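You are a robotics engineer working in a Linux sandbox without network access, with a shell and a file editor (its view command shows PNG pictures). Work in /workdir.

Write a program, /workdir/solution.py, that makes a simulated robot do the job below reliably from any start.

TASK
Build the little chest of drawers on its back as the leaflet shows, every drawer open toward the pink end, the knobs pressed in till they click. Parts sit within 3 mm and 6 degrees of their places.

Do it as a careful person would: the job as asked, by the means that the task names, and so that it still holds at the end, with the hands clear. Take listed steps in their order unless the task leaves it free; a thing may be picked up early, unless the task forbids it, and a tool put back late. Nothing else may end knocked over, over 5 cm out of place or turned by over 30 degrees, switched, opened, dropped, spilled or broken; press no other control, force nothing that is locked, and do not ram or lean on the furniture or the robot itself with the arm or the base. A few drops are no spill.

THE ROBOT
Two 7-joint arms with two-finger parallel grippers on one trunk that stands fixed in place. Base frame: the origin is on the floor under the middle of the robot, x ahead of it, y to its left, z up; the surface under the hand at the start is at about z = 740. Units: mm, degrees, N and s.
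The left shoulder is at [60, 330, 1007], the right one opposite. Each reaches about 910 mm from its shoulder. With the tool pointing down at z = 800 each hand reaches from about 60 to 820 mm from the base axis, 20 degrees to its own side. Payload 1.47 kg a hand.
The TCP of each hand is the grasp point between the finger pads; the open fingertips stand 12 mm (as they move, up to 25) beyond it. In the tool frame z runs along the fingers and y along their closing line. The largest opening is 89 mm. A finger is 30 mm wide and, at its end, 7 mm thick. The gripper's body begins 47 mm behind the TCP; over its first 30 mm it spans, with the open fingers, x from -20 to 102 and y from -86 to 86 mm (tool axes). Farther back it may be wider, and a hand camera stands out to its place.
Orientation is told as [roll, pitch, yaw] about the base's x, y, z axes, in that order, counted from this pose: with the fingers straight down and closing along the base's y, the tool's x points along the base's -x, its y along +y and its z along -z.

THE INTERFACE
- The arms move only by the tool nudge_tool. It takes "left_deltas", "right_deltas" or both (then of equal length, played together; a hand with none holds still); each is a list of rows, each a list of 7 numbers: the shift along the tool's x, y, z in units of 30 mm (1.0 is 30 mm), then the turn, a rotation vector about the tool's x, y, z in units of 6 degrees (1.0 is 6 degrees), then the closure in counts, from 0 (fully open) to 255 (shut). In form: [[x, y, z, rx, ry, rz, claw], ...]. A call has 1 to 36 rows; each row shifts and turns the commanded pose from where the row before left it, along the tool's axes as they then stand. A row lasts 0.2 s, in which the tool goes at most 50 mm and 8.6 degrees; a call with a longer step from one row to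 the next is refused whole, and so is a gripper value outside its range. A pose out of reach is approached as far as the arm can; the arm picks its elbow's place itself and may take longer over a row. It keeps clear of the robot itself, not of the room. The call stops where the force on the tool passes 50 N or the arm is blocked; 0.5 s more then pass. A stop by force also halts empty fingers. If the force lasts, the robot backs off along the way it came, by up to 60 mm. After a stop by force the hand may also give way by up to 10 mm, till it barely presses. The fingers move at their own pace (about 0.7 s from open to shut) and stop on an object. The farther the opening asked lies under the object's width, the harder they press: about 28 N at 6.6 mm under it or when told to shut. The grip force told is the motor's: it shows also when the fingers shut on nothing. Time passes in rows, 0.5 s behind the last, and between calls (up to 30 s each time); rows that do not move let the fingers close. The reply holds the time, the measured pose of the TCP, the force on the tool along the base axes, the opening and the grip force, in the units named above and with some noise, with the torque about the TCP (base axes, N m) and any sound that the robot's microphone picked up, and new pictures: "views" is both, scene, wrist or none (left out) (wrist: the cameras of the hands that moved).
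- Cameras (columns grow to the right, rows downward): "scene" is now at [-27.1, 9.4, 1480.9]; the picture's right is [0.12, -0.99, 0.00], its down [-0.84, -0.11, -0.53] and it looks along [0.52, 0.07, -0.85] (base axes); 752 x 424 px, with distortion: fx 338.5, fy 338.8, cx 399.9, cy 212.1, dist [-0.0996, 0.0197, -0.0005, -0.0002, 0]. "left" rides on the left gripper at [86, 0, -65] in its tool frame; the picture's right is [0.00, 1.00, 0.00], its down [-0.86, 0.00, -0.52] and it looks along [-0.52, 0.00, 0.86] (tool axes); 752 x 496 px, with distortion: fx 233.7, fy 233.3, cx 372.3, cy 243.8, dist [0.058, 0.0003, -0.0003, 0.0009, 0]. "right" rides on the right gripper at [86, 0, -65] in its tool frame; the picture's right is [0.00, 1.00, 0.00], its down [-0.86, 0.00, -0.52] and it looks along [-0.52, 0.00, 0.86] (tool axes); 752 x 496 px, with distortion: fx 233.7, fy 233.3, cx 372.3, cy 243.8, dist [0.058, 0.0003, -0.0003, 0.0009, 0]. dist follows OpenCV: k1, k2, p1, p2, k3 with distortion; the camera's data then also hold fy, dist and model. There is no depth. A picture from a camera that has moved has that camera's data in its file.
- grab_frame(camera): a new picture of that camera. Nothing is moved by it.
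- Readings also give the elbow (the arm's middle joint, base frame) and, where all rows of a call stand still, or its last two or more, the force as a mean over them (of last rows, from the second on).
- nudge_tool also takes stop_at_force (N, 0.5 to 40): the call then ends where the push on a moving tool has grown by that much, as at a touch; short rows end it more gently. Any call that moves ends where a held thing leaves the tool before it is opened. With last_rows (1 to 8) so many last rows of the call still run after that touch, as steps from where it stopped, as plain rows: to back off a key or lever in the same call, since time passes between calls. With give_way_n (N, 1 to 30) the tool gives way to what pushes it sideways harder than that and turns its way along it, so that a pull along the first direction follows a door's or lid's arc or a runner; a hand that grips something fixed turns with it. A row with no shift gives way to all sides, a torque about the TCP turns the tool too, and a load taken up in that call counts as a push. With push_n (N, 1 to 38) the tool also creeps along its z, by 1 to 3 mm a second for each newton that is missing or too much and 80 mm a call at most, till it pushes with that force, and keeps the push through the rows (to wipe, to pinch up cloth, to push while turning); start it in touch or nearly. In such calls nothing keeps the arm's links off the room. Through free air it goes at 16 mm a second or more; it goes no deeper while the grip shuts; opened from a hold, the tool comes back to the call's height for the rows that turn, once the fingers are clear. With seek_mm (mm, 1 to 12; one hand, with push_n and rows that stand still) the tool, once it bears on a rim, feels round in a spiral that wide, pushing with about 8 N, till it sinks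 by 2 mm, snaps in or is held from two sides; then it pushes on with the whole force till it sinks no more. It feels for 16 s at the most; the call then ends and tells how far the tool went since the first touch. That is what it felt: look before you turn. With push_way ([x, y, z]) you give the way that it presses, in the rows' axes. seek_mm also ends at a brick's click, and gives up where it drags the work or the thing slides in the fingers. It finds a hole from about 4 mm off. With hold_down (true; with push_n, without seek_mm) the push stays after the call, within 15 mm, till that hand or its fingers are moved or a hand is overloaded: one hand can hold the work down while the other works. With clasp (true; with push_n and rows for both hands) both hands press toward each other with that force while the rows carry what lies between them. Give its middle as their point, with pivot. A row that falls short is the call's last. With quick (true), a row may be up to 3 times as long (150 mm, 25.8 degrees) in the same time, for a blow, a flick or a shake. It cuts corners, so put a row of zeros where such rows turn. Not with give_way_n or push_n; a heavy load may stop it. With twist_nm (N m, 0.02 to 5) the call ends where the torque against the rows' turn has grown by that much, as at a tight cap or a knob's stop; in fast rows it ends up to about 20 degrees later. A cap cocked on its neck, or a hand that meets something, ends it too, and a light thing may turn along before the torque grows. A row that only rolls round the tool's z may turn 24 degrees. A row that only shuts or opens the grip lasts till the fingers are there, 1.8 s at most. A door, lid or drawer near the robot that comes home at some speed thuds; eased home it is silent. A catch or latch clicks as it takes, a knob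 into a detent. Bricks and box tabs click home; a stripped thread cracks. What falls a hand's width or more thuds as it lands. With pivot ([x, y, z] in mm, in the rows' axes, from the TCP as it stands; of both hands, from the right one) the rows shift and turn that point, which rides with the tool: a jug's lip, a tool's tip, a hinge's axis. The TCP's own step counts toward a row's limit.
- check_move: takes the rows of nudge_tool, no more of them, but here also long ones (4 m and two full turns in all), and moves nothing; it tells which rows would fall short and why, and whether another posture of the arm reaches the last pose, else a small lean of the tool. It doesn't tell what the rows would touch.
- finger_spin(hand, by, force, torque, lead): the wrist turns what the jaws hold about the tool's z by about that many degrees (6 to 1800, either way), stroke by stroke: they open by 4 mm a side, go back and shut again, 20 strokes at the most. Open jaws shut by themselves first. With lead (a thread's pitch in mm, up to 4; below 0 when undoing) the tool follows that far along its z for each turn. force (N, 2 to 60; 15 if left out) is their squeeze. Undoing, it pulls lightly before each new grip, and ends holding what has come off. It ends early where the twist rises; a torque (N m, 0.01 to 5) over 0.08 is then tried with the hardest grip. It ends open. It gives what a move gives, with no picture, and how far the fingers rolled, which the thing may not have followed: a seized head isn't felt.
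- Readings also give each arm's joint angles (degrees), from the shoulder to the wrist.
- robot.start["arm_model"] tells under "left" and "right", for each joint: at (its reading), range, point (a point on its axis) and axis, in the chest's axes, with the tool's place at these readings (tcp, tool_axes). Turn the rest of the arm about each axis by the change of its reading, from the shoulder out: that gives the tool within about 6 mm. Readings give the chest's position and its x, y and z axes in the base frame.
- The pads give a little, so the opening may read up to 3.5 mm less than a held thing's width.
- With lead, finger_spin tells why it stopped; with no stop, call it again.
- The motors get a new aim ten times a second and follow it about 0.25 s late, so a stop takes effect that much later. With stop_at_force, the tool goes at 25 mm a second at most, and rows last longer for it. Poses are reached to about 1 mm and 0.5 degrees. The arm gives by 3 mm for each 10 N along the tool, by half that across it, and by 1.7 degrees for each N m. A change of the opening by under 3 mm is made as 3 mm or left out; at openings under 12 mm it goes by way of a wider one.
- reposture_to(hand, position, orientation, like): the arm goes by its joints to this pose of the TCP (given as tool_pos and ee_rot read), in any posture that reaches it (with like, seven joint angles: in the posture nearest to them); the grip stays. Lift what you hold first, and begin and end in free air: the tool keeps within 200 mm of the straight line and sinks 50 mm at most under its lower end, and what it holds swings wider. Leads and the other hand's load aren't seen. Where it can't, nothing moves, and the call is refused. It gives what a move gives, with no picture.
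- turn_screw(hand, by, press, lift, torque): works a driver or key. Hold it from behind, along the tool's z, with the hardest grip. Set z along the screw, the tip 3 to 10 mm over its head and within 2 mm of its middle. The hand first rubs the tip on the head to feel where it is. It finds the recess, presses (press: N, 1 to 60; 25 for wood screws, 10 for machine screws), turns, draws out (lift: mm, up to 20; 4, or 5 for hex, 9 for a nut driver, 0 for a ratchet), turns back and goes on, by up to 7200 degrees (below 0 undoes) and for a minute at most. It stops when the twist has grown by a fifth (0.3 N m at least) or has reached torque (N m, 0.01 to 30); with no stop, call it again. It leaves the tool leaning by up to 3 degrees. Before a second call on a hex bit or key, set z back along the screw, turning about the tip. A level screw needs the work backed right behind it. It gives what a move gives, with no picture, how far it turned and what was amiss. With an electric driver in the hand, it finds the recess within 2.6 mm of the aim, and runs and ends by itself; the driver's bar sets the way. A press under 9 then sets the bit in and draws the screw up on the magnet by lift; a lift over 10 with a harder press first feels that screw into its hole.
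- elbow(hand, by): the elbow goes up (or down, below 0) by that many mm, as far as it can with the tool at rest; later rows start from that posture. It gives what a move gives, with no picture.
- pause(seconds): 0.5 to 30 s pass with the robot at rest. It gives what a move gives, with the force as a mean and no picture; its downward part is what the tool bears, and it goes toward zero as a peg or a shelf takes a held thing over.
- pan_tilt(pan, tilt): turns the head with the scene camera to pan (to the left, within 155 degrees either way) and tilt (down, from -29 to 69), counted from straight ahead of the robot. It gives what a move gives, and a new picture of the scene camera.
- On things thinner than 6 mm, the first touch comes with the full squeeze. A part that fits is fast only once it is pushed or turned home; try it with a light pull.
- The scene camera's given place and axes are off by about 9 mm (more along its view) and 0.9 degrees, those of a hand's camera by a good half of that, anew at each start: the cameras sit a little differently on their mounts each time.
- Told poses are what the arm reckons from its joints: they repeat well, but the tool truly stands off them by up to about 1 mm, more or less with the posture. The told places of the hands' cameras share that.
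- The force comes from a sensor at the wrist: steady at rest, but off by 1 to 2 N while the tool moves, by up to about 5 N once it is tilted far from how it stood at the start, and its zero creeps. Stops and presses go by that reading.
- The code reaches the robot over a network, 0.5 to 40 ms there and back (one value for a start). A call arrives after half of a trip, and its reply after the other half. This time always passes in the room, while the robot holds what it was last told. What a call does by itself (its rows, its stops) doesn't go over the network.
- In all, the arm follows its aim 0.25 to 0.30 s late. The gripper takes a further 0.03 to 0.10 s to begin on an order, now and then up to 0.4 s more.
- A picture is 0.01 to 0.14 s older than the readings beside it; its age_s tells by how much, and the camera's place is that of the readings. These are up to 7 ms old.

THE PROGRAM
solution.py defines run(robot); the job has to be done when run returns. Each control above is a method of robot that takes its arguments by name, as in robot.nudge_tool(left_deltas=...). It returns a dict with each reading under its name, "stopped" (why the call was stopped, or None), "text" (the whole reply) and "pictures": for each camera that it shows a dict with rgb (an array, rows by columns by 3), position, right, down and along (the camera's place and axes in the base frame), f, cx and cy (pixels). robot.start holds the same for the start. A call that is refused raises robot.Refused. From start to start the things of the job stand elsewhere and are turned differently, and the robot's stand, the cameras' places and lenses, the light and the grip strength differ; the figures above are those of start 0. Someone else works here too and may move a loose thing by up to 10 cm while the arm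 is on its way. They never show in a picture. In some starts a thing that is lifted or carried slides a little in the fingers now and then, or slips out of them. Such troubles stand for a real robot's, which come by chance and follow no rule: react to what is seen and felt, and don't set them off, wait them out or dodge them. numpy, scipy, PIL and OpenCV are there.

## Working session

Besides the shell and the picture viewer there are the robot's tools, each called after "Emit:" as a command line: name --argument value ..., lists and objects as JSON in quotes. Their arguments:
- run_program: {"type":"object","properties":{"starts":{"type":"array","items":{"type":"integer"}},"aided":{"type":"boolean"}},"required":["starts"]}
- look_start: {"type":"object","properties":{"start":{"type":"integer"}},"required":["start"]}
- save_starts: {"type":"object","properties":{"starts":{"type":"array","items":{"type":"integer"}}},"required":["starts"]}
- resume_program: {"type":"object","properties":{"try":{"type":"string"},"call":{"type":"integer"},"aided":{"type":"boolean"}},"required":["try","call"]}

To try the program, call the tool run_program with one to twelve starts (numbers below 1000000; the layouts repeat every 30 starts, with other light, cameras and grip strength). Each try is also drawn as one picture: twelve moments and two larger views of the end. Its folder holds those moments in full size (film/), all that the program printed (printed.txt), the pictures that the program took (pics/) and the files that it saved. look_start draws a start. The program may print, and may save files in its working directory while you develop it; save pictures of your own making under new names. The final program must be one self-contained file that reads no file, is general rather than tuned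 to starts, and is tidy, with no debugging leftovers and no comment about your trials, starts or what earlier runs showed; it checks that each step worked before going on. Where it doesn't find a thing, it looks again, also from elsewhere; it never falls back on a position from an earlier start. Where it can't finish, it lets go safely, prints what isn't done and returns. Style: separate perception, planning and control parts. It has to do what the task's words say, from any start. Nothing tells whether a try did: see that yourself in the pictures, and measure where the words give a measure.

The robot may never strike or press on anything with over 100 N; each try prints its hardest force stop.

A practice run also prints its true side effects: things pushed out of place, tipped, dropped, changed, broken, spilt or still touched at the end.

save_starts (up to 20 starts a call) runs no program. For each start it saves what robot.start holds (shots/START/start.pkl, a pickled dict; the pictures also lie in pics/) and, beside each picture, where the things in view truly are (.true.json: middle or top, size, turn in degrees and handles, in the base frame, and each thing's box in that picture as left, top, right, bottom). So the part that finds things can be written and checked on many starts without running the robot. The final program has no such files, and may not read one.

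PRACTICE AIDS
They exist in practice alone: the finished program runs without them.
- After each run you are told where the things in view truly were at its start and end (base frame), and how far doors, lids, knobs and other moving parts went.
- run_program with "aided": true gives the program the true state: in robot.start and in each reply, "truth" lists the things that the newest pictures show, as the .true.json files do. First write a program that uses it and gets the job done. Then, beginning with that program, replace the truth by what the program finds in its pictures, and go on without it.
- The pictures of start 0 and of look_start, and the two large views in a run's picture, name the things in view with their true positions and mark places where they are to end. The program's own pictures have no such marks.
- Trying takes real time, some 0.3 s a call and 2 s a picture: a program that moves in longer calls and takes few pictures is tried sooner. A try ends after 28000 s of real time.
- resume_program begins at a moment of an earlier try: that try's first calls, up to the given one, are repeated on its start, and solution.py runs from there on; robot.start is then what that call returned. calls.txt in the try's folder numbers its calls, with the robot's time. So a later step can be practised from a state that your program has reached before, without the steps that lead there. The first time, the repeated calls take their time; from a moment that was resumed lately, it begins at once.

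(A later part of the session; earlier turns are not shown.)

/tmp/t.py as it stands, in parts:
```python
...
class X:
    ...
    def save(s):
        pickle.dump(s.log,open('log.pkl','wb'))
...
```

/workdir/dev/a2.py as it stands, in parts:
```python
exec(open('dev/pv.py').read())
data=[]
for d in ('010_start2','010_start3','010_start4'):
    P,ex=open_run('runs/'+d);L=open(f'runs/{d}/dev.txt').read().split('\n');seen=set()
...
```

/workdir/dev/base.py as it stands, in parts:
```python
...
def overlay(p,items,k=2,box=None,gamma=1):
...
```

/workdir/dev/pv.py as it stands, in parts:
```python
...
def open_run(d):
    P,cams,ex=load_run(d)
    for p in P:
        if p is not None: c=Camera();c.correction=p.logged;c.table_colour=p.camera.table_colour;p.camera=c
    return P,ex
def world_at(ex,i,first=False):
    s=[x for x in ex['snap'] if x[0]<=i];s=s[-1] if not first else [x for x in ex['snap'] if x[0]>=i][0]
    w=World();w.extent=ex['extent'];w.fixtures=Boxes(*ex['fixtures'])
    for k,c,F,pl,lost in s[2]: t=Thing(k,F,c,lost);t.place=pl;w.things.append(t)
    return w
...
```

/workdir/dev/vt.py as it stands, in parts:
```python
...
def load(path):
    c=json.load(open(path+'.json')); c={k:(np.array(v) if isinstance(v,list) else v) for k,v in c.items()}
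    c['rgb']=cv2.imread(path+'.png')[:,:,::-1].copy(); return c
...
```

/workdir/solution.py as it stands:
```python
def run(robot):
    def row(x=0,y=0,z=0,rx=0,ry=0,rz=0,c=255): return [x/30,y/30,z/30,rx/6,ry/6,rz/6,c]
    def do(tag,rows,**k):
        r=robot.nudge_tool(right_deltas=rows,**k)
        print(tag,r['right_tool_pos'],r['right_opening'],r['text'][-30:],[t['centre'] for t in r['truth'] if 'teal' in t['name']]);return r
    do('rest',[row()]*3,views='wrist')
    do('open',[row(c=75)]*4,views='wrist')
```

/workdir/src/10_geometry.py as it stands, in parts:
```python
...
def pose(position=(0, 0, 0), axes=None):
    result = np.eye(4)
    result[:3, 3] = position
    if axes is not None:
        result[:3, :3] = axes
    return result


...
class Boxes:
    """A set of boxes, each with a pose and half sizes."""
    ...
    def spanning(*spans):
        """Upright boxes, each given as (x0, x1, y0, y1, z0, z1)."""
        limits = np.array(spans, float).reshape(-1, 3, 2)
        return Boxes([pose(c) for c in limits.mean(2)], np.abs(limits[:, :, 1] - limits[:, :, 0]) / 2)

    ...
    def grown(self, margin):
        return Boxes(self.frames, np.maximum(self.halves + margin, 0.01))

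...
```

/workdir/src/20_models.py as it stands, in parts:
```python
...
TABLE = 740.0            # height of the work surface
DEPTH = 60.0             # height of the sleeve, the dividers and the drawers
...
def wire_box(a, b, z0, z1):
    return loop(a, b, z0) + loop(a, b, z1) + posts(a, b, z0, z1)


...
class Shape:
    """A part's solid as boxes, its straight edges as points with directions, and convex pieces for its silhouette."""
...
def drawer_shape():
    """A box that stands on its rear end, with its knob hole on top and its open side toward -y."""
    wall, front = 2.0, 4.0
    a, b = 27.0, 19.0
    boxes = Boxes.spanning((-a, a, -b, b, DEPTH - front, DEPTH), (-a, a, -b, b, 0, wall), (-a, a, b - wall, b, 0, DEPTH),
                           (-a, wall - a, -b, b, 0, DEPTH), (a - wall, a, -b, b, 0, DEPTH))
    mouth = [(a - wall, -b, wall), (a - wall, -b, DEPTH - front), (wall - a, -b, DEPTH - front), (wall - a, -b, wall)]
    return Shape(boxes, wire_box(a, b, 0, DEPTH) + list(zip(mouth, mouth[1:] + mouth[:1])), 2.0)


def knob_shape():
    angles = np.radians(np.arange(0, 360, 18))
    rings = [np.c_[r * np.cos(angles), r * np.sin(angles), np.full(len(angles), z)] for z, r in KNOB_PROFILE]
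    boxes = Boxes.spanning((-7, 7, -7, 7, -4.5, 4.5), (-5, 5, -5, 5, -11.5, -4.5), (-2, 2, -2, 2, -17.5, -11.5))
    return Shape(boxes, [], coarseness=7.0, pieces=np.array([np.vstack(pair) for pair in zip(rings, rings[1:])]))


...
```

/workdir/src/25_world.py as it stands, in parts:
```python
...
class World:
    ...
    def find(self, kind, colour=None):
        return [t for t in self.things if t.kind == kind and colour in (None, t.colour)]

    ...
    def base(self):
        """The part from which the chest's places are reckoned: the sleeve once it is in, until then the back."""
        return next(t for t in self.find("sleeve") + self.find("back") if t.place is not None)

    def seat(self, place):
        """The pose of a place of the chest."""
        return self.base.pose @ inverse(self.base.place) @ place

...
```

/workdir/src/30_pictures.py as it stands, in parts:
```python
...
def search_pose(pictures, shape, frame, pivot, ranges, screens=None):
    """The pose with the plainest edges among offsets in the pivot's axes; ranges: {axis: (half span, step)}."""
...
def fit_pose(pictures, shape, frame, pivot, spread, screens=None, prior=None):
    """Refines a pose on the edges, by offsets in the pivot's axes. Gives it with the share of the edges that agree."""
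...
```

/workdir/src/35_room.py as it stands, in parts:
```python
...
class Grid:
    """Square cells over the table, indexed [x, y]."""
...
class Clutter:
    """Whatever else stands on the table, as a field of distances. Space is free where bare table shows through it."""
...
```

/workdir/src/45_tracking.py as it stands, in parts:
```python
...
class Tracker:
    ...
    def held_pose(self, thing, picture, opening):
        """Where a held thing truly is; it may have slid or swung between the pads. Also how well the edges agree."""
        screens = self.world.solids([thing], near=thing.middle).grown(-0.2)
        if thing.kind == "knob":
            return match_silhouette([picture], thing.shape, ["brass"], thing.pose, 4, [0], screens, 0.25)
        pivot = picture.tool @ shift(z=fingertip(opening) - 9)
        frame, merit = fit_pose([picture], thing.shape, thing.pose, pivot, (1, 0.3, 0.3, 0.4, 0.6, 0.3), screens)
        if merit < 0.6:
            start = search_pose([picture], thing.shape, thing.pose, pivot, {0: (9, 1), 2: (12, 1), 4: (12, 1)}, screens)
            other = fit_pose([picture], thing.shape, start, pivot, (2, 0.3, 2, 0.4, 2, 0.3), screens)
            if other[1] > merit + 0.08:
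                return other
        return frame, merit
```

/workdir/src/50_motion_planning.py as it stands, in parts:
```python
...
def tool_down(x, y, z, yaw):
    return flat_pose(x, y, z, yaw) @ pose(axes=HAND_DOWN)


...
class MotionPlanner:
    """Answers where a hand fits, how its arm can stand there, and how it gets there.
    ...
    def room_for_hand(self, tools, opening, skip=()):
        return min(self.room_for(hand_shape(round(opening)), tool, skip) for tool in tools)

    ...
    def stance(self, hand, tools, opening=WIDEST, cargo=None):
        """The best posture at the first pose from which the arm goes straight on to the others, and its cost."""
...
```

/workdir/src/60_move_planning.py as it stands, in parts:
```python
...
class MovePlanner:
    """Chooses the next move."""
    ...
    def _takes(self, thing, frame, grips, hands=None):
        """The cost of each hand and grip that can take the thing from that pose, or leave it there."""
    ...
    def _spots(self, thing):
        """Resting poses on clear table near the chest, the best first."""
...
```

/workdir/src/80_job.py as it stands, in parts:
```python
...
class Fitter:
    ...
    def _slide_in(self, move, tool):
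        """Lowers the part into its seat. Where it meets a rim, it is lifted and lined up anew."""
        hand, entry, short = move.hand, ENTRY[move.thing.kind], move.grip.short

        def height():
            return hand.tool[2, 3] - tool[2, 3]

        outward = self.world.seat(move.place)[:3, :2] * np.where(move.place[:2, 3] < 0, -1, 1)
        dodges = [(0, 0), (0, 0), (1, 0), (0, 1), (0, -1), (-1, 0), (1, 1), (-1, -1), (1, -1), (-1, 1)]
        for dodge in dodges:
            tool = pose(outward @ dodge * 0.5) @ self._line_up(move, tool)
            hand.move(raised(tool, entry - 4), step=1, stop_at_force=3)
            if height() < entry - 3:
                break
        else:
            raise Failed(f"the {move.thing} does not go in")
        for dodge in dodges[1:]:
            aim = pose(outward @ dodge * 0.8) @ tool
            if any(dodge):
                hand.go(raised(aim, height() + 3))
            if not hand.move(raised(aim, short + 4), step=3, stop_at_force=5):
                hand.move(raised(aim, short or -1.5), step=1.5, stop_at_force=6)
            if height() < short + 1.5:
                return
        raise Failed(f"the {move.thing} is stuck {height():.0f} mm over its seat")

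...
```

View /workdir/v/a.png

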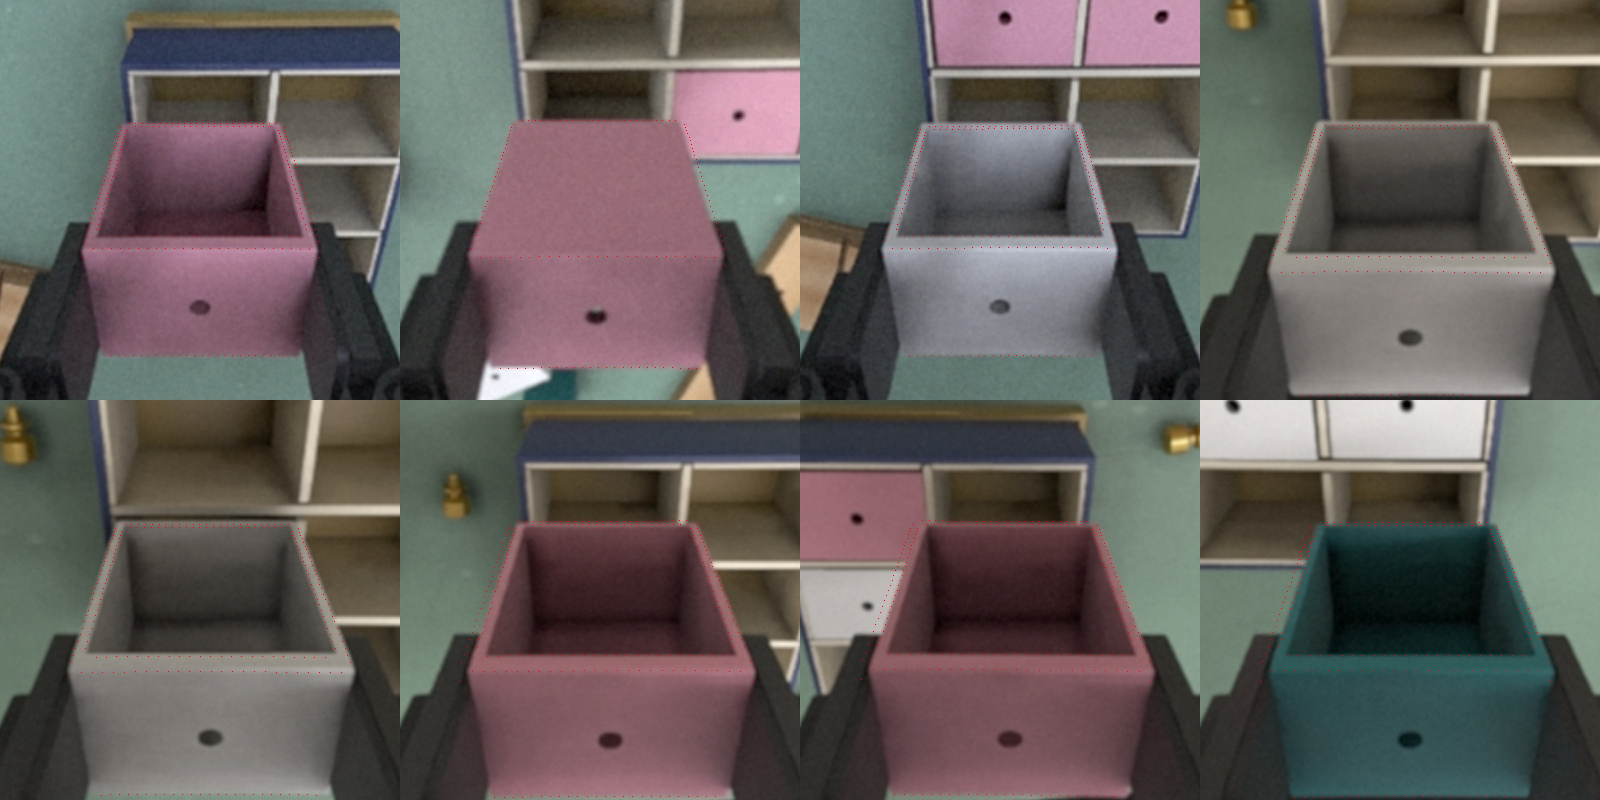

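```bash
cd /workdir && python3 - <<'EOF'
s=open('src/20_models.py').read()
a=s.index('    wall, front = 2.0, 4.0');b=s.index('def knob_shape')
s=s[:a]+'''    a, b, wall, front, bevel = 27.0, 19.0, 2.4, 4.0, 0.2
    boxes = Boxes.spanning((-a, a, -b, b, DEPTH - front, DEPTH), (-a, a, -b, b, 0, wall), (-a, a, b - wall, b, 0, DEPTH),
                           (-a, wall - a, -b, b, 0, DEPTH), (a - wall, a, -b, b, 0, DEPTH))
    mouth = [(a - wall, -b, wall), (a - wall, -b, DEPTH - front), (wall - a, -b, DEPTH - front), (wall - a, -b, wall)]
    lines = wire_box(a - bevel, b - bevel, bevel, DEPTH - bevel) + list(zip(mouth, mouth[1:] + mouth[:1]))
    return Shape(boxes.grown(-bevel), lines, 2.0)


'''+s[b:]
open('src/20_models.py','w').write(s)
s=open('src/45_tracking.py').read()
a=s.index('        frame, merit = fit_pose([picture], thing.shape, thing.pose, pivot, (1, 0.3')
s=s[:a]+'''        start = search_pose([picture], thing.shape, thing.pose, pivot, {0: (1.5, 0.5), 1: (1.5, 0.5)}, screens)
        frame, merit = fit_pose([picture], thing.shape, start, pivot, (1, 1, 0.2, 0.4, 0.6, 0.3), screens, thing.pose)
        if merit < 0.7:
            start = search_pose([picture], thing.shape, frame, pivot, {0: (9, 1), 2: (12, 1), 4: (12, 1)}, screens)
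            other = fit_pose([picture], thing.shape, start, pivot, (2, 1, 2, 0.4, 2, 0.3), screens)
            if other[1] > merit + 0.12:
                return other
        return frame, merit
'''
open('src/45_tracking.py','w').write(s)
s=open('src/80_job.py').read()
s=s.replace('''            if height() < short + 1.5:
                return
''','''            if height() < (0.55 * DEPTH if short else 1.5):
                return
''')
s=s.replace('''"""Lowers the part into its seat. Where it meets a rim, it is lifted and lined up anew."""''','''"""Lowers the part into its seat; a drawer only so far that it slides home when it is let go.

        Where the part meets a rim, it is lifted and lined up anew."""''')
open('src/80_job.py','w').write(s)
EOF
cat >> dev/pv.py <<'EOF'
class FR:
    def __init__(s,st): s.start=st
def offline(d,i,first=False):
    P,ex=open_run('runs/'+d);w=world_at(ex,i,first);n=int(d.split('start')[1])%30
    rig=Rig(FR(pickle.load(open(f'shots/{n}/start.pkl','rb'))));mo=MotionPlanner(w,rig.hands)
    if ex['clutter'] is not None: w.clutter=Clutter.__new__(Clutter);w.clutter.grid=Grid(2.0);w.clutter.field=ex['clutter'].astype(np.float32)
    for h in rig.hands: mo.parking[h]=mo.stance(h,[tool_down(290,h.arm.shoulder[1]*.97,TABLE+350,math.copysign(90,h.arm.shoulder[1]))])[0]
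    return P,w,mo,MovePlanner(w,mo)
EOF
tail -8 runs/010_start3/dev.txt | cut -c1-170; awk '$1>=288 && $1<=300' runs/010_start2/dev.txt | cut -c1-150; cat > dev/a3.py <<'EOF'
exec(open('dev/pv.py').read())
P,w,mo,pl=offline('010_start3',99);t=[t for t in w.find('drawer') if t.place is None][0];print(t.pose,t.lost)
tk=pl._takes(t,t.pose,GRIPS['drawer']);print({(h.side,GRIPS['drawer'].index(g)):round(c,1) for (h,g),c in tk.items()});print(list(pl._spots(t)))
for k,g in enumerate(GRIPS['drawer']):
    T=t.pose@g.tool
    if T[2,2]<-.66: print(k,T[:3,2],T[:3,1],mo.room_for_hand([T],g.opening,[t]))
im=overlay(P[72],[(t.shape,t.pose)],1)
P,ex=open_run('runs/010_start2');w=world_at(ex,60)
vt.save('v/a.png',np.hstack([im,overlay(P[60],[(w.base.shape,w.base.pose)],1)]))
EOF
python3 dev/a3.py
```

```text
 351  562s cpu  66 p69  HEARD ['thud']
 351  562s cpu  66 p69  STOP reposture_to stopped (right hand): the held thing left the tool; the commanded pose is now the measured one
 351  562s cpu  66 p69  FAILED the right arm was stopped on its way: stopped (right hand): the held thing left the tool; the commanded pose is now the measured one
 352  562s cpu  66 p69    shut 0.0
 357  567s cpu  67 p70  seek teal drawer True [376.3   14.23 759.  ] up[-0.  1. -0.] terr [-0.7  -0.77 -0.  ] 0.6
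 365  582s cpu  68 p72  follow teal drawer True m1.00 d0.2/0.1 terr [-0.73 -0.55 -0.  ] 0.5
 365  582s cpu  76 p72  PLAN none
 365  582s cpu  76 p72  END ['teal drawer', 'knob', 'knob', 'knob', 'knob', 'knob', 'knob']
 288  428s cpu  50 p59    guard 3 stop err[-0.24 -0.32  3.01 -0.04 -0.1  -0.24] F[ 0.4 -1.   0.5]
 290  430s cpu  50 p60  held white drawer m0.74 d[-0.25 -0.04 -0.01 -0.02  0.08  0.01] terr [ 0.11  2.04 -0.28] 0.3
 290  430s cpu  50 p60  follow sleeve False m0.30 d0.0/0.0 terr [ 1.27 -5.18  0.01] -2.2
 290  430s cpu  50 p60  FAILED the chest is not where it was
 291  431s cpu  50 p60    shut 53.2
 296  437s cpu  50 p61  seek sleeve False [548.27 146.82 773.01] up[0. 0. 1.] terr [ 1.27 -5.18  0.01] -2.2
 298  441s cpu  50 p62  seek sleeve False [548.27 146.82 773.01] up[0. 0. 1.] terr [ 1.27 -5.18  0.01] -2.2
[[ -0.99   0.    -0.17 381.23]
 [ -0.17   0.     0.99 -15.13]
 [ -0.     1.    -0.   759.  ]
 [  0.     0.     0.     1.  ]] False
{('left', 23): np.float64(3.0), ('right', 23): np.float64(3.0), ('left', 29): np.float64(4.5), ('right', 29): np.float64(3.4)}
[array([ 335., -190.,    0.]), array([ 335., -115.,    0.]), array([335., -40.,   0.]), array([335., 160.,   0.]), array([ 385., -165.,    0.]), array([385., -90.,   0.]), array([ 435., -115.,    0.]), array([460., -65.,   0.])]
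22 [ 0.12 -0.7  -0.71] [0.99 0.17 0.  ] 0.6955623821797245
23 [-0.12  0.7  -0.71] [-0.99 -0.17 -0.  ] 35.10182150786626
28 [ 0.12 -0.7  -0.71] [-0.99 -0.17 -0.  ] 0.6955623821797245
29 [-0.12  0.7  -0.71] [ 0.99  0.17 -0.  ] 35.10182150786625
```

View /workdir/v/a.png

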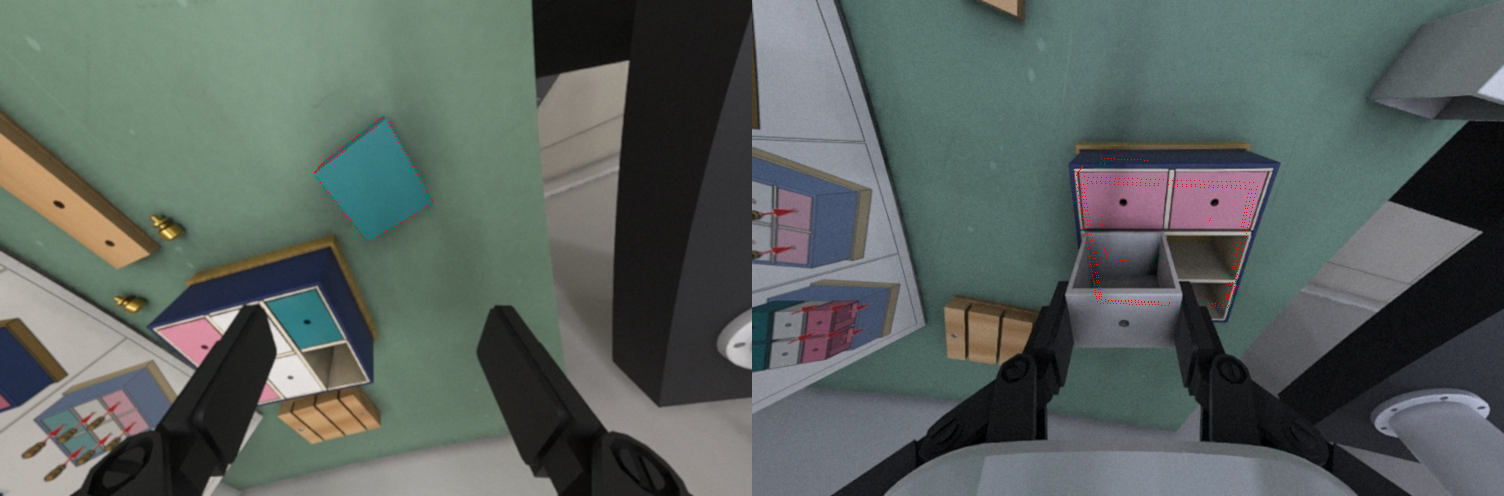

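```bash
cd /workdir && wc -l src/* && cat build.sh
```

```text
    16 src/00_head.py
   127 src/10_geometry.py
   226 src/20_models.py
    60 src/25_world.py
   253 src/30_pictures.py
    88 src/35_room.py
   189 src/40_parts.py
   207 src/45_tracking.py
   154 src/50_motion_planning.py
   225 src/60_move_planning.py
   169 src/70_control.py
   396 src/80_job.py
  2110 total
#!/bin/bash
# usage: build.sh [extra dev files appended]
cd /workdir && cat src/*.py "$@" > solution.py && python3 -c "import ast;ast.parse(open('solution.py').read())" && wc -l solution.py
```

```bash
cd /workdir && cat src/00_head.py src/10_geometry.py src/20_models.py src/25_world.py
```

```text
"""Builds the six-drawer chest on its back, as its leaflet shows.

Lengths are in mm and angles in degrees. Poses are 4 x 4 matrices in the robot's base frame.
The file has five parts: geometry, the models of the parts and the robot, perception, planning,
and control, which ends with the job itself.
"""
import functools
import itertools
import math
import re

import cv2
import numpy as np
from scipy import ndimage
from scipy.spatial.transform import Rotation


# ======================================================================================
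# Geometry
# ======================================================================================

UP = np.array([0.0, 0.0, 1.0])


def unit(v):
    v = np.asarray(v, float)
    return v / np.maximum(np.linalg.norm(v, axis=-1, keepdims=True), 1e-12)


def wrap(angle, period=360.0):
    return (angle + period / 2) % period - period / 2


def rotation(vector):
    """The matrix of a rotation vector given in degrees."""
    return cv2.Rodrigues(np.radians(np.asarray(vector, float)))[0]


def rotation_vector(matrix):
    return Rotation.from_matrix(matrix[:3, :3]).as_rotvec(degrees=True)


def pose(position=(0, 0, 0), axes=None):
    result = np.eye(4)
    result[:3, 3] = position
    if axes is not None:
        result[:3, :3] = axes
    return result


def shift(x=0.0, y=0.0, z=0.0):
    return pose((x, y, z))


def turn(x=0.0, y=0.0, z=0.0):
    return pose(axes=rotation((x, y, z)))


def flat_pose(x, y, z, yaw):
    return pose((x, y, z), rotation((0, 0, yaw)))


def twist(values):
    """The pose of three shifts and a rotation vector."""
    return pose(values[:3], rotation(values[3:]))


def inverse(frame):
    return pose(-frame[:3, :3].T @ frame[:3, 3], frame[:3, :3].T)


def apply(frame, points):
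    return np.asarray(points, float) @ frame[:3, :3].T + frame[:3, 3]


def yaw_of(frame):
    return math.degrees(math.atan2(frame[1, 0], frame[0, 0]))


def tilt_of(frame):
    return math.degrees(math.acos(np.clip(frame[2, 2], -1, 1)))


def gap(a, b):
    """Distance and angle between two poses."""
    return np.linalg.norm(a[:3, 3] - b[:3, 3]), np.linalg.norm(rotation_vector(a[:3, :3].T @ b[:3, :3]))


class Boxes:
    """A set of boxes, each with a pose and half sizes."""

    def __init__(self, frames=(), halves=()):
        self.frames = np.array(frames, float).reshape(-1, 4, 4)
        self.halves = np.array(halves, float).reshape(-1, 3)

    @staticmethod
    def spanning(*spans):
        """Upright boxes, each given as (x0, x1, y0, y1, z0, z1)."""
        limits = np.array(spans, float).reshape(-1, 3, 2)
        return Boxes([pose(c) for c in limits.mean(2)], np.abs(limits[:, :, 1] - limits[:, :, 0]) / 2)

    def __add__(self, other):
        return Boxes(np.concatenate([self.frames, other.frames]), np.concatenate([self.halves, other.halves]))

    def moved(self, frame):
        return Boxes(frame @ self.frames, self.halves)

    def grown(self, margin):
        return Boxes(self.frames, np.maximum(self.halves + margin, 0.01))

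    def corners(self):
        signs = np.array(list(itertools.product((-1, 1), repeat=3)))
        return np.array([apply(frame, signs * half) for frame, half in zip(self.frames, self.halves)])

    def _local(self, points):
        return (points[None] - self.frames[:, None, :3, 3]) @ self.frames[:, :3, :3]

    def distance(self, points):
        """The distance of each point from the nearest box; below zero inside one."""
        if not len(self.frames):
            return np.full(len(points), np.inf)
        excess = np.abs(self._local(points)) - self.halves[:, None]
        return (np.linalg.norm(np.maximum(excess, 0), axis=2) + np.minimum(excess.max(2), 0)).min(0)

    def hide(self, eye, points):
        """Whether a box lies between the eye and each point."""
        if not len(self.frames):
            return np.zeros(len(points), bool)
        start = self._local(eye[None])
        way = self._local(points) - start
        way[np.abs(way) < 1e-9] = 1e-9
        a, b = (-self.halves[:, None] - start) / way, (self.halves[:, None] - start) / way
        enter, leave = np.minimum(a, b).max(2), np.maximum(a, b).min(2)
        return ((enter < leave) & (enter < 1) & (enter > 0)).any(0)

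    def surface(self, spacing):
        """Points on the faces of the boxes."""
        points = []
        for frame, half in zip(self.frames, self.halves):
            ticks = [np.linspace(-h, h, int(math.ceil(2 * h / spacing)) + 1) for h in half]
            grid = np.stack(np.meshgrid(*ticks, indexing="ij"), -1).reshape(-1, 3)
            points.append(apply(frame, grid[(np.abs(grid) > half - 1e-6).any(1)]))
        return np.concatenate(points)

# ======================================================================================
# Models: the parts of the kit, the gripper and the arm
# ======================================================================================

TABLE = 740.0            # height of the work surface
DEPTH = 60.0             # height of the sleeve, the dividers and the drawers
FLOOR = 3.0              # thickness of the back's floor
RACK_FLOOR = 6.0         # the dividers stand this far over the table in their rack
COLUMN, ROW = 29.5, 43.0  # the cells' middles lie at +-COLUMN, and at 0 and +-ROW
ROWS = {"pink": -ROW, "white": 0.0, "teal": ROW}    # drawers open toward -y, the pink end
HOLE = 2.5               # radius of a drawer's hole

# A knob as (height, radius) pairs, from the head's top to the peg's tip; the head's middle is at 0.
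KNOB_PROFILE = np.array([(4.5, 6.0), (3.5, 7.0), (-4.5, 7.0), (-6.3, 3.2), (-9.5, 3.2), (-9.5, 5.3), (-11.5, 5.3),
                         (-11.5, 2.1), (-16.7, 2.1), (-17.5, 1.4)])
KNOB_RADIUS, KNOB_TOP, KNOB_COLLAR, KNOB_TIP = 7.0, 4.5, 11.5, 17.5


def loop(a, b, z):
    corners = [(a, b, z), (-a, b, z), (-a, -b, z), (a, -b, z)]
    return list(zip(corners, corners[1:] + corners[:1]))


def posts(a, b, z0, z1):
    return [((i * a, j * b, z0), (i * a, j * b, z1)) for i in (1, -1) for j in (1, -1)]


def wire_box(a, b, z0, z1):
    return loop(a, b, z0) + loop(a, b, z1) + posts(a, b, z0, z1)


def walls(a, b, inner_a, inner_b, z0, z1):
    return Boxes.spanning((inner_a, a, -b, b, z0, z1), (-a, -inner_a, -b, b, z0, z1),
                          (-a, a, inner_b, b, z0, z1), (-a, a, -b, -inner_b, z0, z1))


class Shape:
    """A part's solid as boxes, its straight edges as points with directions, and convex pieces for its silhouette."""

    def __init__(self, boxes, lines, spacing=3.0, coarseness=12.0, pieces=None):
        self.boxes = boxes
        self.skin = boxes.surface(coarseness)
        self.hull = Boxes.spanning(np.c_[self.skin.min(0), self.skin.max(0)].ravel())
        self.middle, self.half = self.hull.frames[0, :3, 3], self.hull.halves[0]
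        self.pieces = self.hull.corners() if pieces is None else pieces
        self.points, self.tangents = np.zeros((0, 3)), np.zeros((0, 3))
        for start, end in np.array(lines, float).reshape(-1, 2, 3):
            length, way = np.linalg.norm(end - start), unit(end - start)
            count = max(1, int((length - 3) / spacing))
            steps = 1.5 + (np.arange(count) + 0.5) / count * (length - 3)
            self.points = np.vstack([self.points, start + steps[:, None] * way])
            self.tangents = np.vstack([self.tangents, np.tile(way, (count, 1))])


def back_shape():
    boxes = walls(65.9, 71.5, 63.1, 68.7, 0, 16) + Boxes.spanning((-65.9, 65.9, -71.5, 71.5, 0, FLOOR))
    return Shape(boxes, wire_box(65.9, 71.5, 0, 16) + loop(63.1, 68.7, 16) + loop(63.1, 68.7, FLOOR))


def sleeve_shape():
    """A blue wall, lined with panels; the gaps between the panels are the grooves."""
    boxes, lines = walls(62.45, 68, 59.45, 65, 0, DEPTH), wire_box(62.45, 68, 0, DEPTH)
    for side in (1, -1):
        panels = [(side * 59.45, side * 57.6, a, b) for a, b in ((-65, -23.6), (-19.4, 19.4), (23.6, 65))]
        panels += [(a, b, side * 65, side * 63.15) for a, b in ((-57.6, -2.1), (2.1, 57.6))]
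        for x0, x1, y0, y1 in panels:
            boxes += Boxes.spanning((x0, x1, y0, y1, 0, DEPTH))
            lengthwise = abs(y1 - y0) > abs(x1 - x0)
            outer, inner = (((x0, y0), (x0, y1)), ((x1, y0), (x1, y1))) if lengthwise else \
                (((x0, y0), (x1, y0)), ((x0, y1), (x1, y1)))
            lines += [[(*p, z) for p in ends] for ends, z in ((outer, DEPTH), (inner, DEPTH), (inner, 0))]
            lines += [((*p, 0), (*p, DEPTH)) for p in inner if min(abs(p[0]), abs(p[1])) < 30]
    return Shape(boxes, lines, pieces=walls(62.45, 68, 57.6, 63.15, 0, DEPTH).corners())


def divider_shape(length, slots, slot_span):
    """A board along x with slots at the given places, each over the given heights."""
    half, (z0, z1) = length / 2, slot_span
    cuts = [-half] + [s + d for s in slots for d in (-2.1, 2.1)] + [half]
    open_z, shut_z = (DEPTH, 0) if z1 == DEPTH else (0, DEPTH)
    boxes = Boxes.spanning((-half, half, -1.5, 1.5, shut_z, z0 + z1 - open_z))
    lines = posts(half, 1.5, 0, DEPTH) + [((-half, y, shut_z), (half, y, shut_z)) for y in (-1.5, 1.5)]
    lines += [((x, -1.5, z), (x, 1.5, z)) for x in (-half, half) for z in (0, DEPTH)] * 4
    for a, b in zip(cuts[::2], cuts[1::2]):
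        boxes += Boxes.spanning((a, b, -1.5, 1.5, z0, z1))
        lines += [((a, y, open_z), (b, y, open_z)) for y in (-1.5, 1.5)]
    lines += [((x, y, z0 + 3), (x, y, z1 - 3)) for x in cuts[1:-1] for y in (-1.5, 1.5)]
    return Shape(boxes, lines)


def drawer_shape():
    """A box that stands on its rear end, with its knob hole on top and its open side toward -y."""
    a, b, wall, front, bevel = 27.0, 19.0, 2.4, 4.0, 0.2
    boxes = Boxes.spanning((-a, a, -b, b, DEPTH - front, DEPTH), (-a, a, -b, b, 0, wall), (-a, a, b - wall, b, 0, DEPTH),
                           (-a, wall - a, -b, b, 0, DEPTH), (a - wall, a, -b, b, 0, DEPTH))
    mouth = [(a - wall, -b, wall), (a - wall, -b, DEPTH - front), (wall - a, -b, DEPTH - front), (wall - a, -b, wall)]
    lines = wire_box(a - bevel, b - bevel, bevel, DEPTH - bevel) + list(zip(mouth, mouth[1:] + mouth[:1]))
    return Shape(boxes.grown(-bevel), lines, 2.0)


def knob_shape():
    angles = np.radians(np.arange(0, 360, 18))
    rings = [np.c_[r * np.cos(angles), r * np.sin(angles), np.full(len(angles), z)] for z, r in KNOB_PROFILE]
    boxes = Boxes.spanning((-7, 7, -7, 7, -4.5, 4.5), (-5, 5, -5, 5, -11.5, -4.5), (-2, 2, -2, 2, -17.5, -11.5))
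    return Shape(boxes, [], coarseness=7.0, pieces=np.array([np.vstack(pair) for pair in zip(rings, rings[1:])]))


SHAPES = {
    "back": back_shape(),
    "sleeve": sleeve_shape(),
    "long divider": divider_shape(129, (-ROW / 2, ROW / 2), (DEPTH / 2, DEPTH)),
    "cross divider": divider_shape(118, (0,), (0, DEPTH / 2)),
    "drawer": drawer_shape(),
    "knob": knob_shape(),
}

DIVIDERS = ("long divider", "cross divider")

WIDEST = 89.0


def fingertip(opening):
    """How far the fingertips stand beyond the TCP."""
    return float(np.interp(opening, (0, 14, 19, 33, 47, 68, 89), (24.2, 25, 25, 24.5, 23, 18.9, 12)))


def finger_boxes(opening):
    """The pads, their brackets and their links, in the tool's axes."""
    tip, inner = fingertip(opening), opening / 2
    spans = [(-15, 15, inner, inner + 7, tip - 45, tip), (-8.5, 8.5, inner + 7, inner + 13, tip - 45, tip - 7),
             (-15, 15, inner, inner + 18, tip - 62, tip - 42), (-9, 9, inner + 8, 56 + 0.34 * opening, -95, tip - 62)]
    return Boxes.spanning(*[(x0, x1, s * y0, s * y1, z0, z1) for x0, x1, y0, y1, z0, z1 in spans for s in (1, -1)])


PALM = Boxes.spanning((-23, 23, -50, 50, -80, -47), (-38, 38, -52, 52, -180, -80), (-57, -30, -17, 17, -135, -73))
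CAMERA_BODY = Boxes.spanning((70, 104, -18, 18, -106, -60), (35, 75, -6, 6, -125, -85))


@functools.lru_cache(maxsize=None)
def hand_shape(opening):
    """The whole hand at an opening in whole mm."""
    return Shape(finger_boxes(opening) + PALM + CAMERA_BODY, [], coarseness=16.0)


# Balls that cover the arm: (joint that carries it, x, y and z from the shoulder with all joints at zero, radius)
ARM_BALLS = np.array([(2, 0, 0, 130, 66), (3, 10, 0, 220, 62), (3, 52, 25, 293, 62), (4, 52, -25, 293, 62),
                      (4, 10, 0, 365, 55), (5, -25, 0, 440, 48), (5, -25, 0, 510, 52), (5, -25, 20, 575, 52),
                      (5, -25, 30, 635, 48), (6, -25, -20, 635, 50), (6, -101, 0, 635, 52), (6, -101, 0, 690, 44)], float)


# The robot's own stand: the arms' columns and the head's mast
STAND = Boxes.spanning((-10, 130, 260, 400, TABLE, 1080), (-10, 130, -400, -260, TABLE, 1080),
                       (-130, 30, -80, 80, TABLE, 1550))


class Arm:
    """Kinematics of a seven-joint arm with a spherical shoulder and an offset wrist."""

    def __init__(self, model, chest):
        self.limits = np.array(model["range"], float)
        link, points, axes = np.eye(4), [], []
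        for at, point, axis in zip(model["at"], np.array(model["point"]), unit(model["axis"])):
            points.append(apply(link, point))
            axes.append(link[:3, :3] @ axis)
            link = link @ pose(point) @ turn(*(-at * axis)) @ pose(-point)
        self.shoulder = apply(chest, points[0])
        self.signs = np.sign([axis[2 - k % 2] for k, axis in enumerate(axes)])
        self.points = (np.array(points) - points[0]) * (1, 0, 1)
        self.tool = pose((apply(link, model["tcp"]) - points[0]) * (1, 0, 1), np.diag([-1.0, -1.0, 1.0]))

    @staticmethod
    def _turns(axis, angles):
        return Rotation.from_euler(axis, np.reshape(angles, (-1, 1)), degrees=True).as_matrix()

    def links(self, joints):
        """For rows of joint angles: how each of the seven links is moved, indexed [link, row]."""
        angles = np.atleast_2d(joints) * self.signs
        link, result = np.tile(pose(self.shoulder), (len(angles), 1, 1)), []
        for k, point in enumerate(self.points):
            step = np.tile(np.eye(4), (len(angles), 1, 1))
            step[:, :3, :3] = self._turns("zy"[k % 2], angles[:, k])
            step[:, :3, 3] = point - step[:, :3, :3] @ point
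            link = link @ step
            result.append(link)
        return np.array(result)

    def body(self, joints):
        """For rows of joint angles: the tool's poses and the middles of the arm's balls."""
        links = self.links(joints)
        carriers = links[ARM_BALLS[:, 0].astype(int) - 1]
        balls = np.einsum("bnij,bj->nbi", carriers[:, :, :3, :3], ARM_BALLS[:, 1:4])
        return links[6] @ self.tool, balls + carriers[:, :, :3, 3].transpose(1, 0, 2)

    def postures(self, tool, margin=8.0):
        """All joint angles that reach the pose, taken along the last joint's range."""
        last = np.arange(-170.0, 170.1, 1.0)
        hand = tool[:3, :3] @ self.tool[:3, :3].T @ self._turns("z", -last)
        elbow, forearm = self.points[3], self.points[5] - self.points[3]
        wrist = tool[:3, 3] - self.shoulder - hand @ (self.tool[:3, 3] - self.points[5])
        cosine = ((wrist ** 2).sum(1) - elbow @ elbow - forearm @ forearm) / (
            2 * np.linalg.norm(elbow) * np.linalg.norm(forearm))
        bend = np.degrees(np.arccos(np.clip(cosine, -1, 1)) + math.atan2(elbow[0], elbow[2])
                          - math.atan2(forearm[0], forearm[2]))
        bent = self._turns("y", bend)
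        line, shaft = unit(elbow + bent @ forearm), bent[:, :, 2]
        lean = (line * shaft).sum(1, keepdims=True)
        aside = unit(shaft - lean * line)
        aim, hinge = unit(wrist), hand[:, :, 1]
        share = (aim * hinge).sum(1, keepdims=True)
        across = unit(hinge - share * aim)
        swing = -lean * share / np.sqrt(np.maximum((1 - lean ** 2) * (1 - share ** 2), 1e-12))
        usable = (np.abs(cosine) < 0.96) & (np.abs(swing[:, 0]) < 1)
        found = []
        for side, flip in itertools.product((1, -1), (1, -1)):
            out = swing * across + side * np.sqrt(np.maximum(1 - swing ** 2, 0)) * np.cross(aim, across)
            upper = np.stack([aim, out, np.cross(aim, out)], 2) @ np.stack([line, aside, np.cross(line, aside)], 1)
            rest = (upper @ bent).transpose(0, 2, 1) @ hand
            angles = np.degrees([np.arctan2(flip * upper[:, 1, 2], flip * upper[:, 0, 2]),
                                 flip * np.arccos(np.clip(upper[:, 2, 2], -1, 1)),
                                 np.arctan2(flip * upper[:, 2, 1], -flip * upper[:, 2, 0]), np.radians(bend),
                                 np.arctan2(-rest[:, 0, 1], rest[:, 1, 1]),
                                 np.arctan2(-rest[:, 2, 0], rest[:, 2, 2]), np.radians(last)]).T
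            found.append(angles[usable] * self.signs)
        found = np.concatenate(found)
        return found[((found > self.limits[:, 0] + margin) & (found < self.limits[:, 1] - margin)).all(1)]


class Thing:
    """A part of the kit. `place` is its pose in the back's axes once it is built in; `lost` if its pose is stale."""

    def __init__(self, kind, frame, colour=None, lost=False):
        self.kind, self.pose, self.colour, self.place = kind, frame, colour, None
        self.shape, self.lost = SHAPES[kind], lost

    def __str__(self):
        return f"{self.colour} {self.kind}" if self.kind == "drawer" else self.kind

    @property
    def middle(self):
        return apply(self.pose, self.shape.middle)


class World:
    """What is known of the room: the parts, the wall and leaflets, and the low clutter on the table."""

    def __init__(self):
        self.things = []
        self.extent, self.fixtures, self.clutter = None, Boxes(), None

    def on_table(self, points, margin=0.0):
        x0, x1, y0, y1 = np.array(self.extent) + margin * np.array([1, -1, 1, -1])
        return (points[..., 0] > x0) & (points[..., 0] < x1) & (points[..., 1] > y0) & (points[..., 1] < y1)

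    def find(self, kind, colour=None):
        return [t for t in self.things if t.kind == kind and colour in (None, t.colour)]

    @property
    def chest(self):
        """The back and all that is built into it."""
        return [t for t in self.things if t.place is not None]

    @property
    def base(self):
        """The part from which the chest's places are reckoned: the sleeve once it is in, until then the back."""
        return next(t for t in self.find("sleeve") + self.find("back") if t.place is not None)

    def seat(self, place):
        """The pose of a place of the chest."""
        return self.base.pose @ inverse(self.base.place) @ place

    def solids(self, skip=(), coarse=False, near=None):
        """The boxes of the things, or their hulls if `coarse`; with `near`, only of those round that point."""
        boxes = Boxes()
        for thing in self.things:
            if thing not in skip and not thing.lost and (near is None or np.linalg.norm(thing.middle - near) < 260):
                boxes += (thing.shape.hull if coarse else thing.shape.boxes).moved(thing.pose)
        return boxes

    def distance(self, points, solids):
        """How far each point is from the given solids, the fixtures and the clutter."""
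        flat = points.reshape(-1, 3)
        result = (solids + self.fixtures).distance(flat)
        if self.clutter is not None:
            result = np.minimum(result, self.clutter.distance(flat))
        return result.reshape(points.shape[:-1])
```

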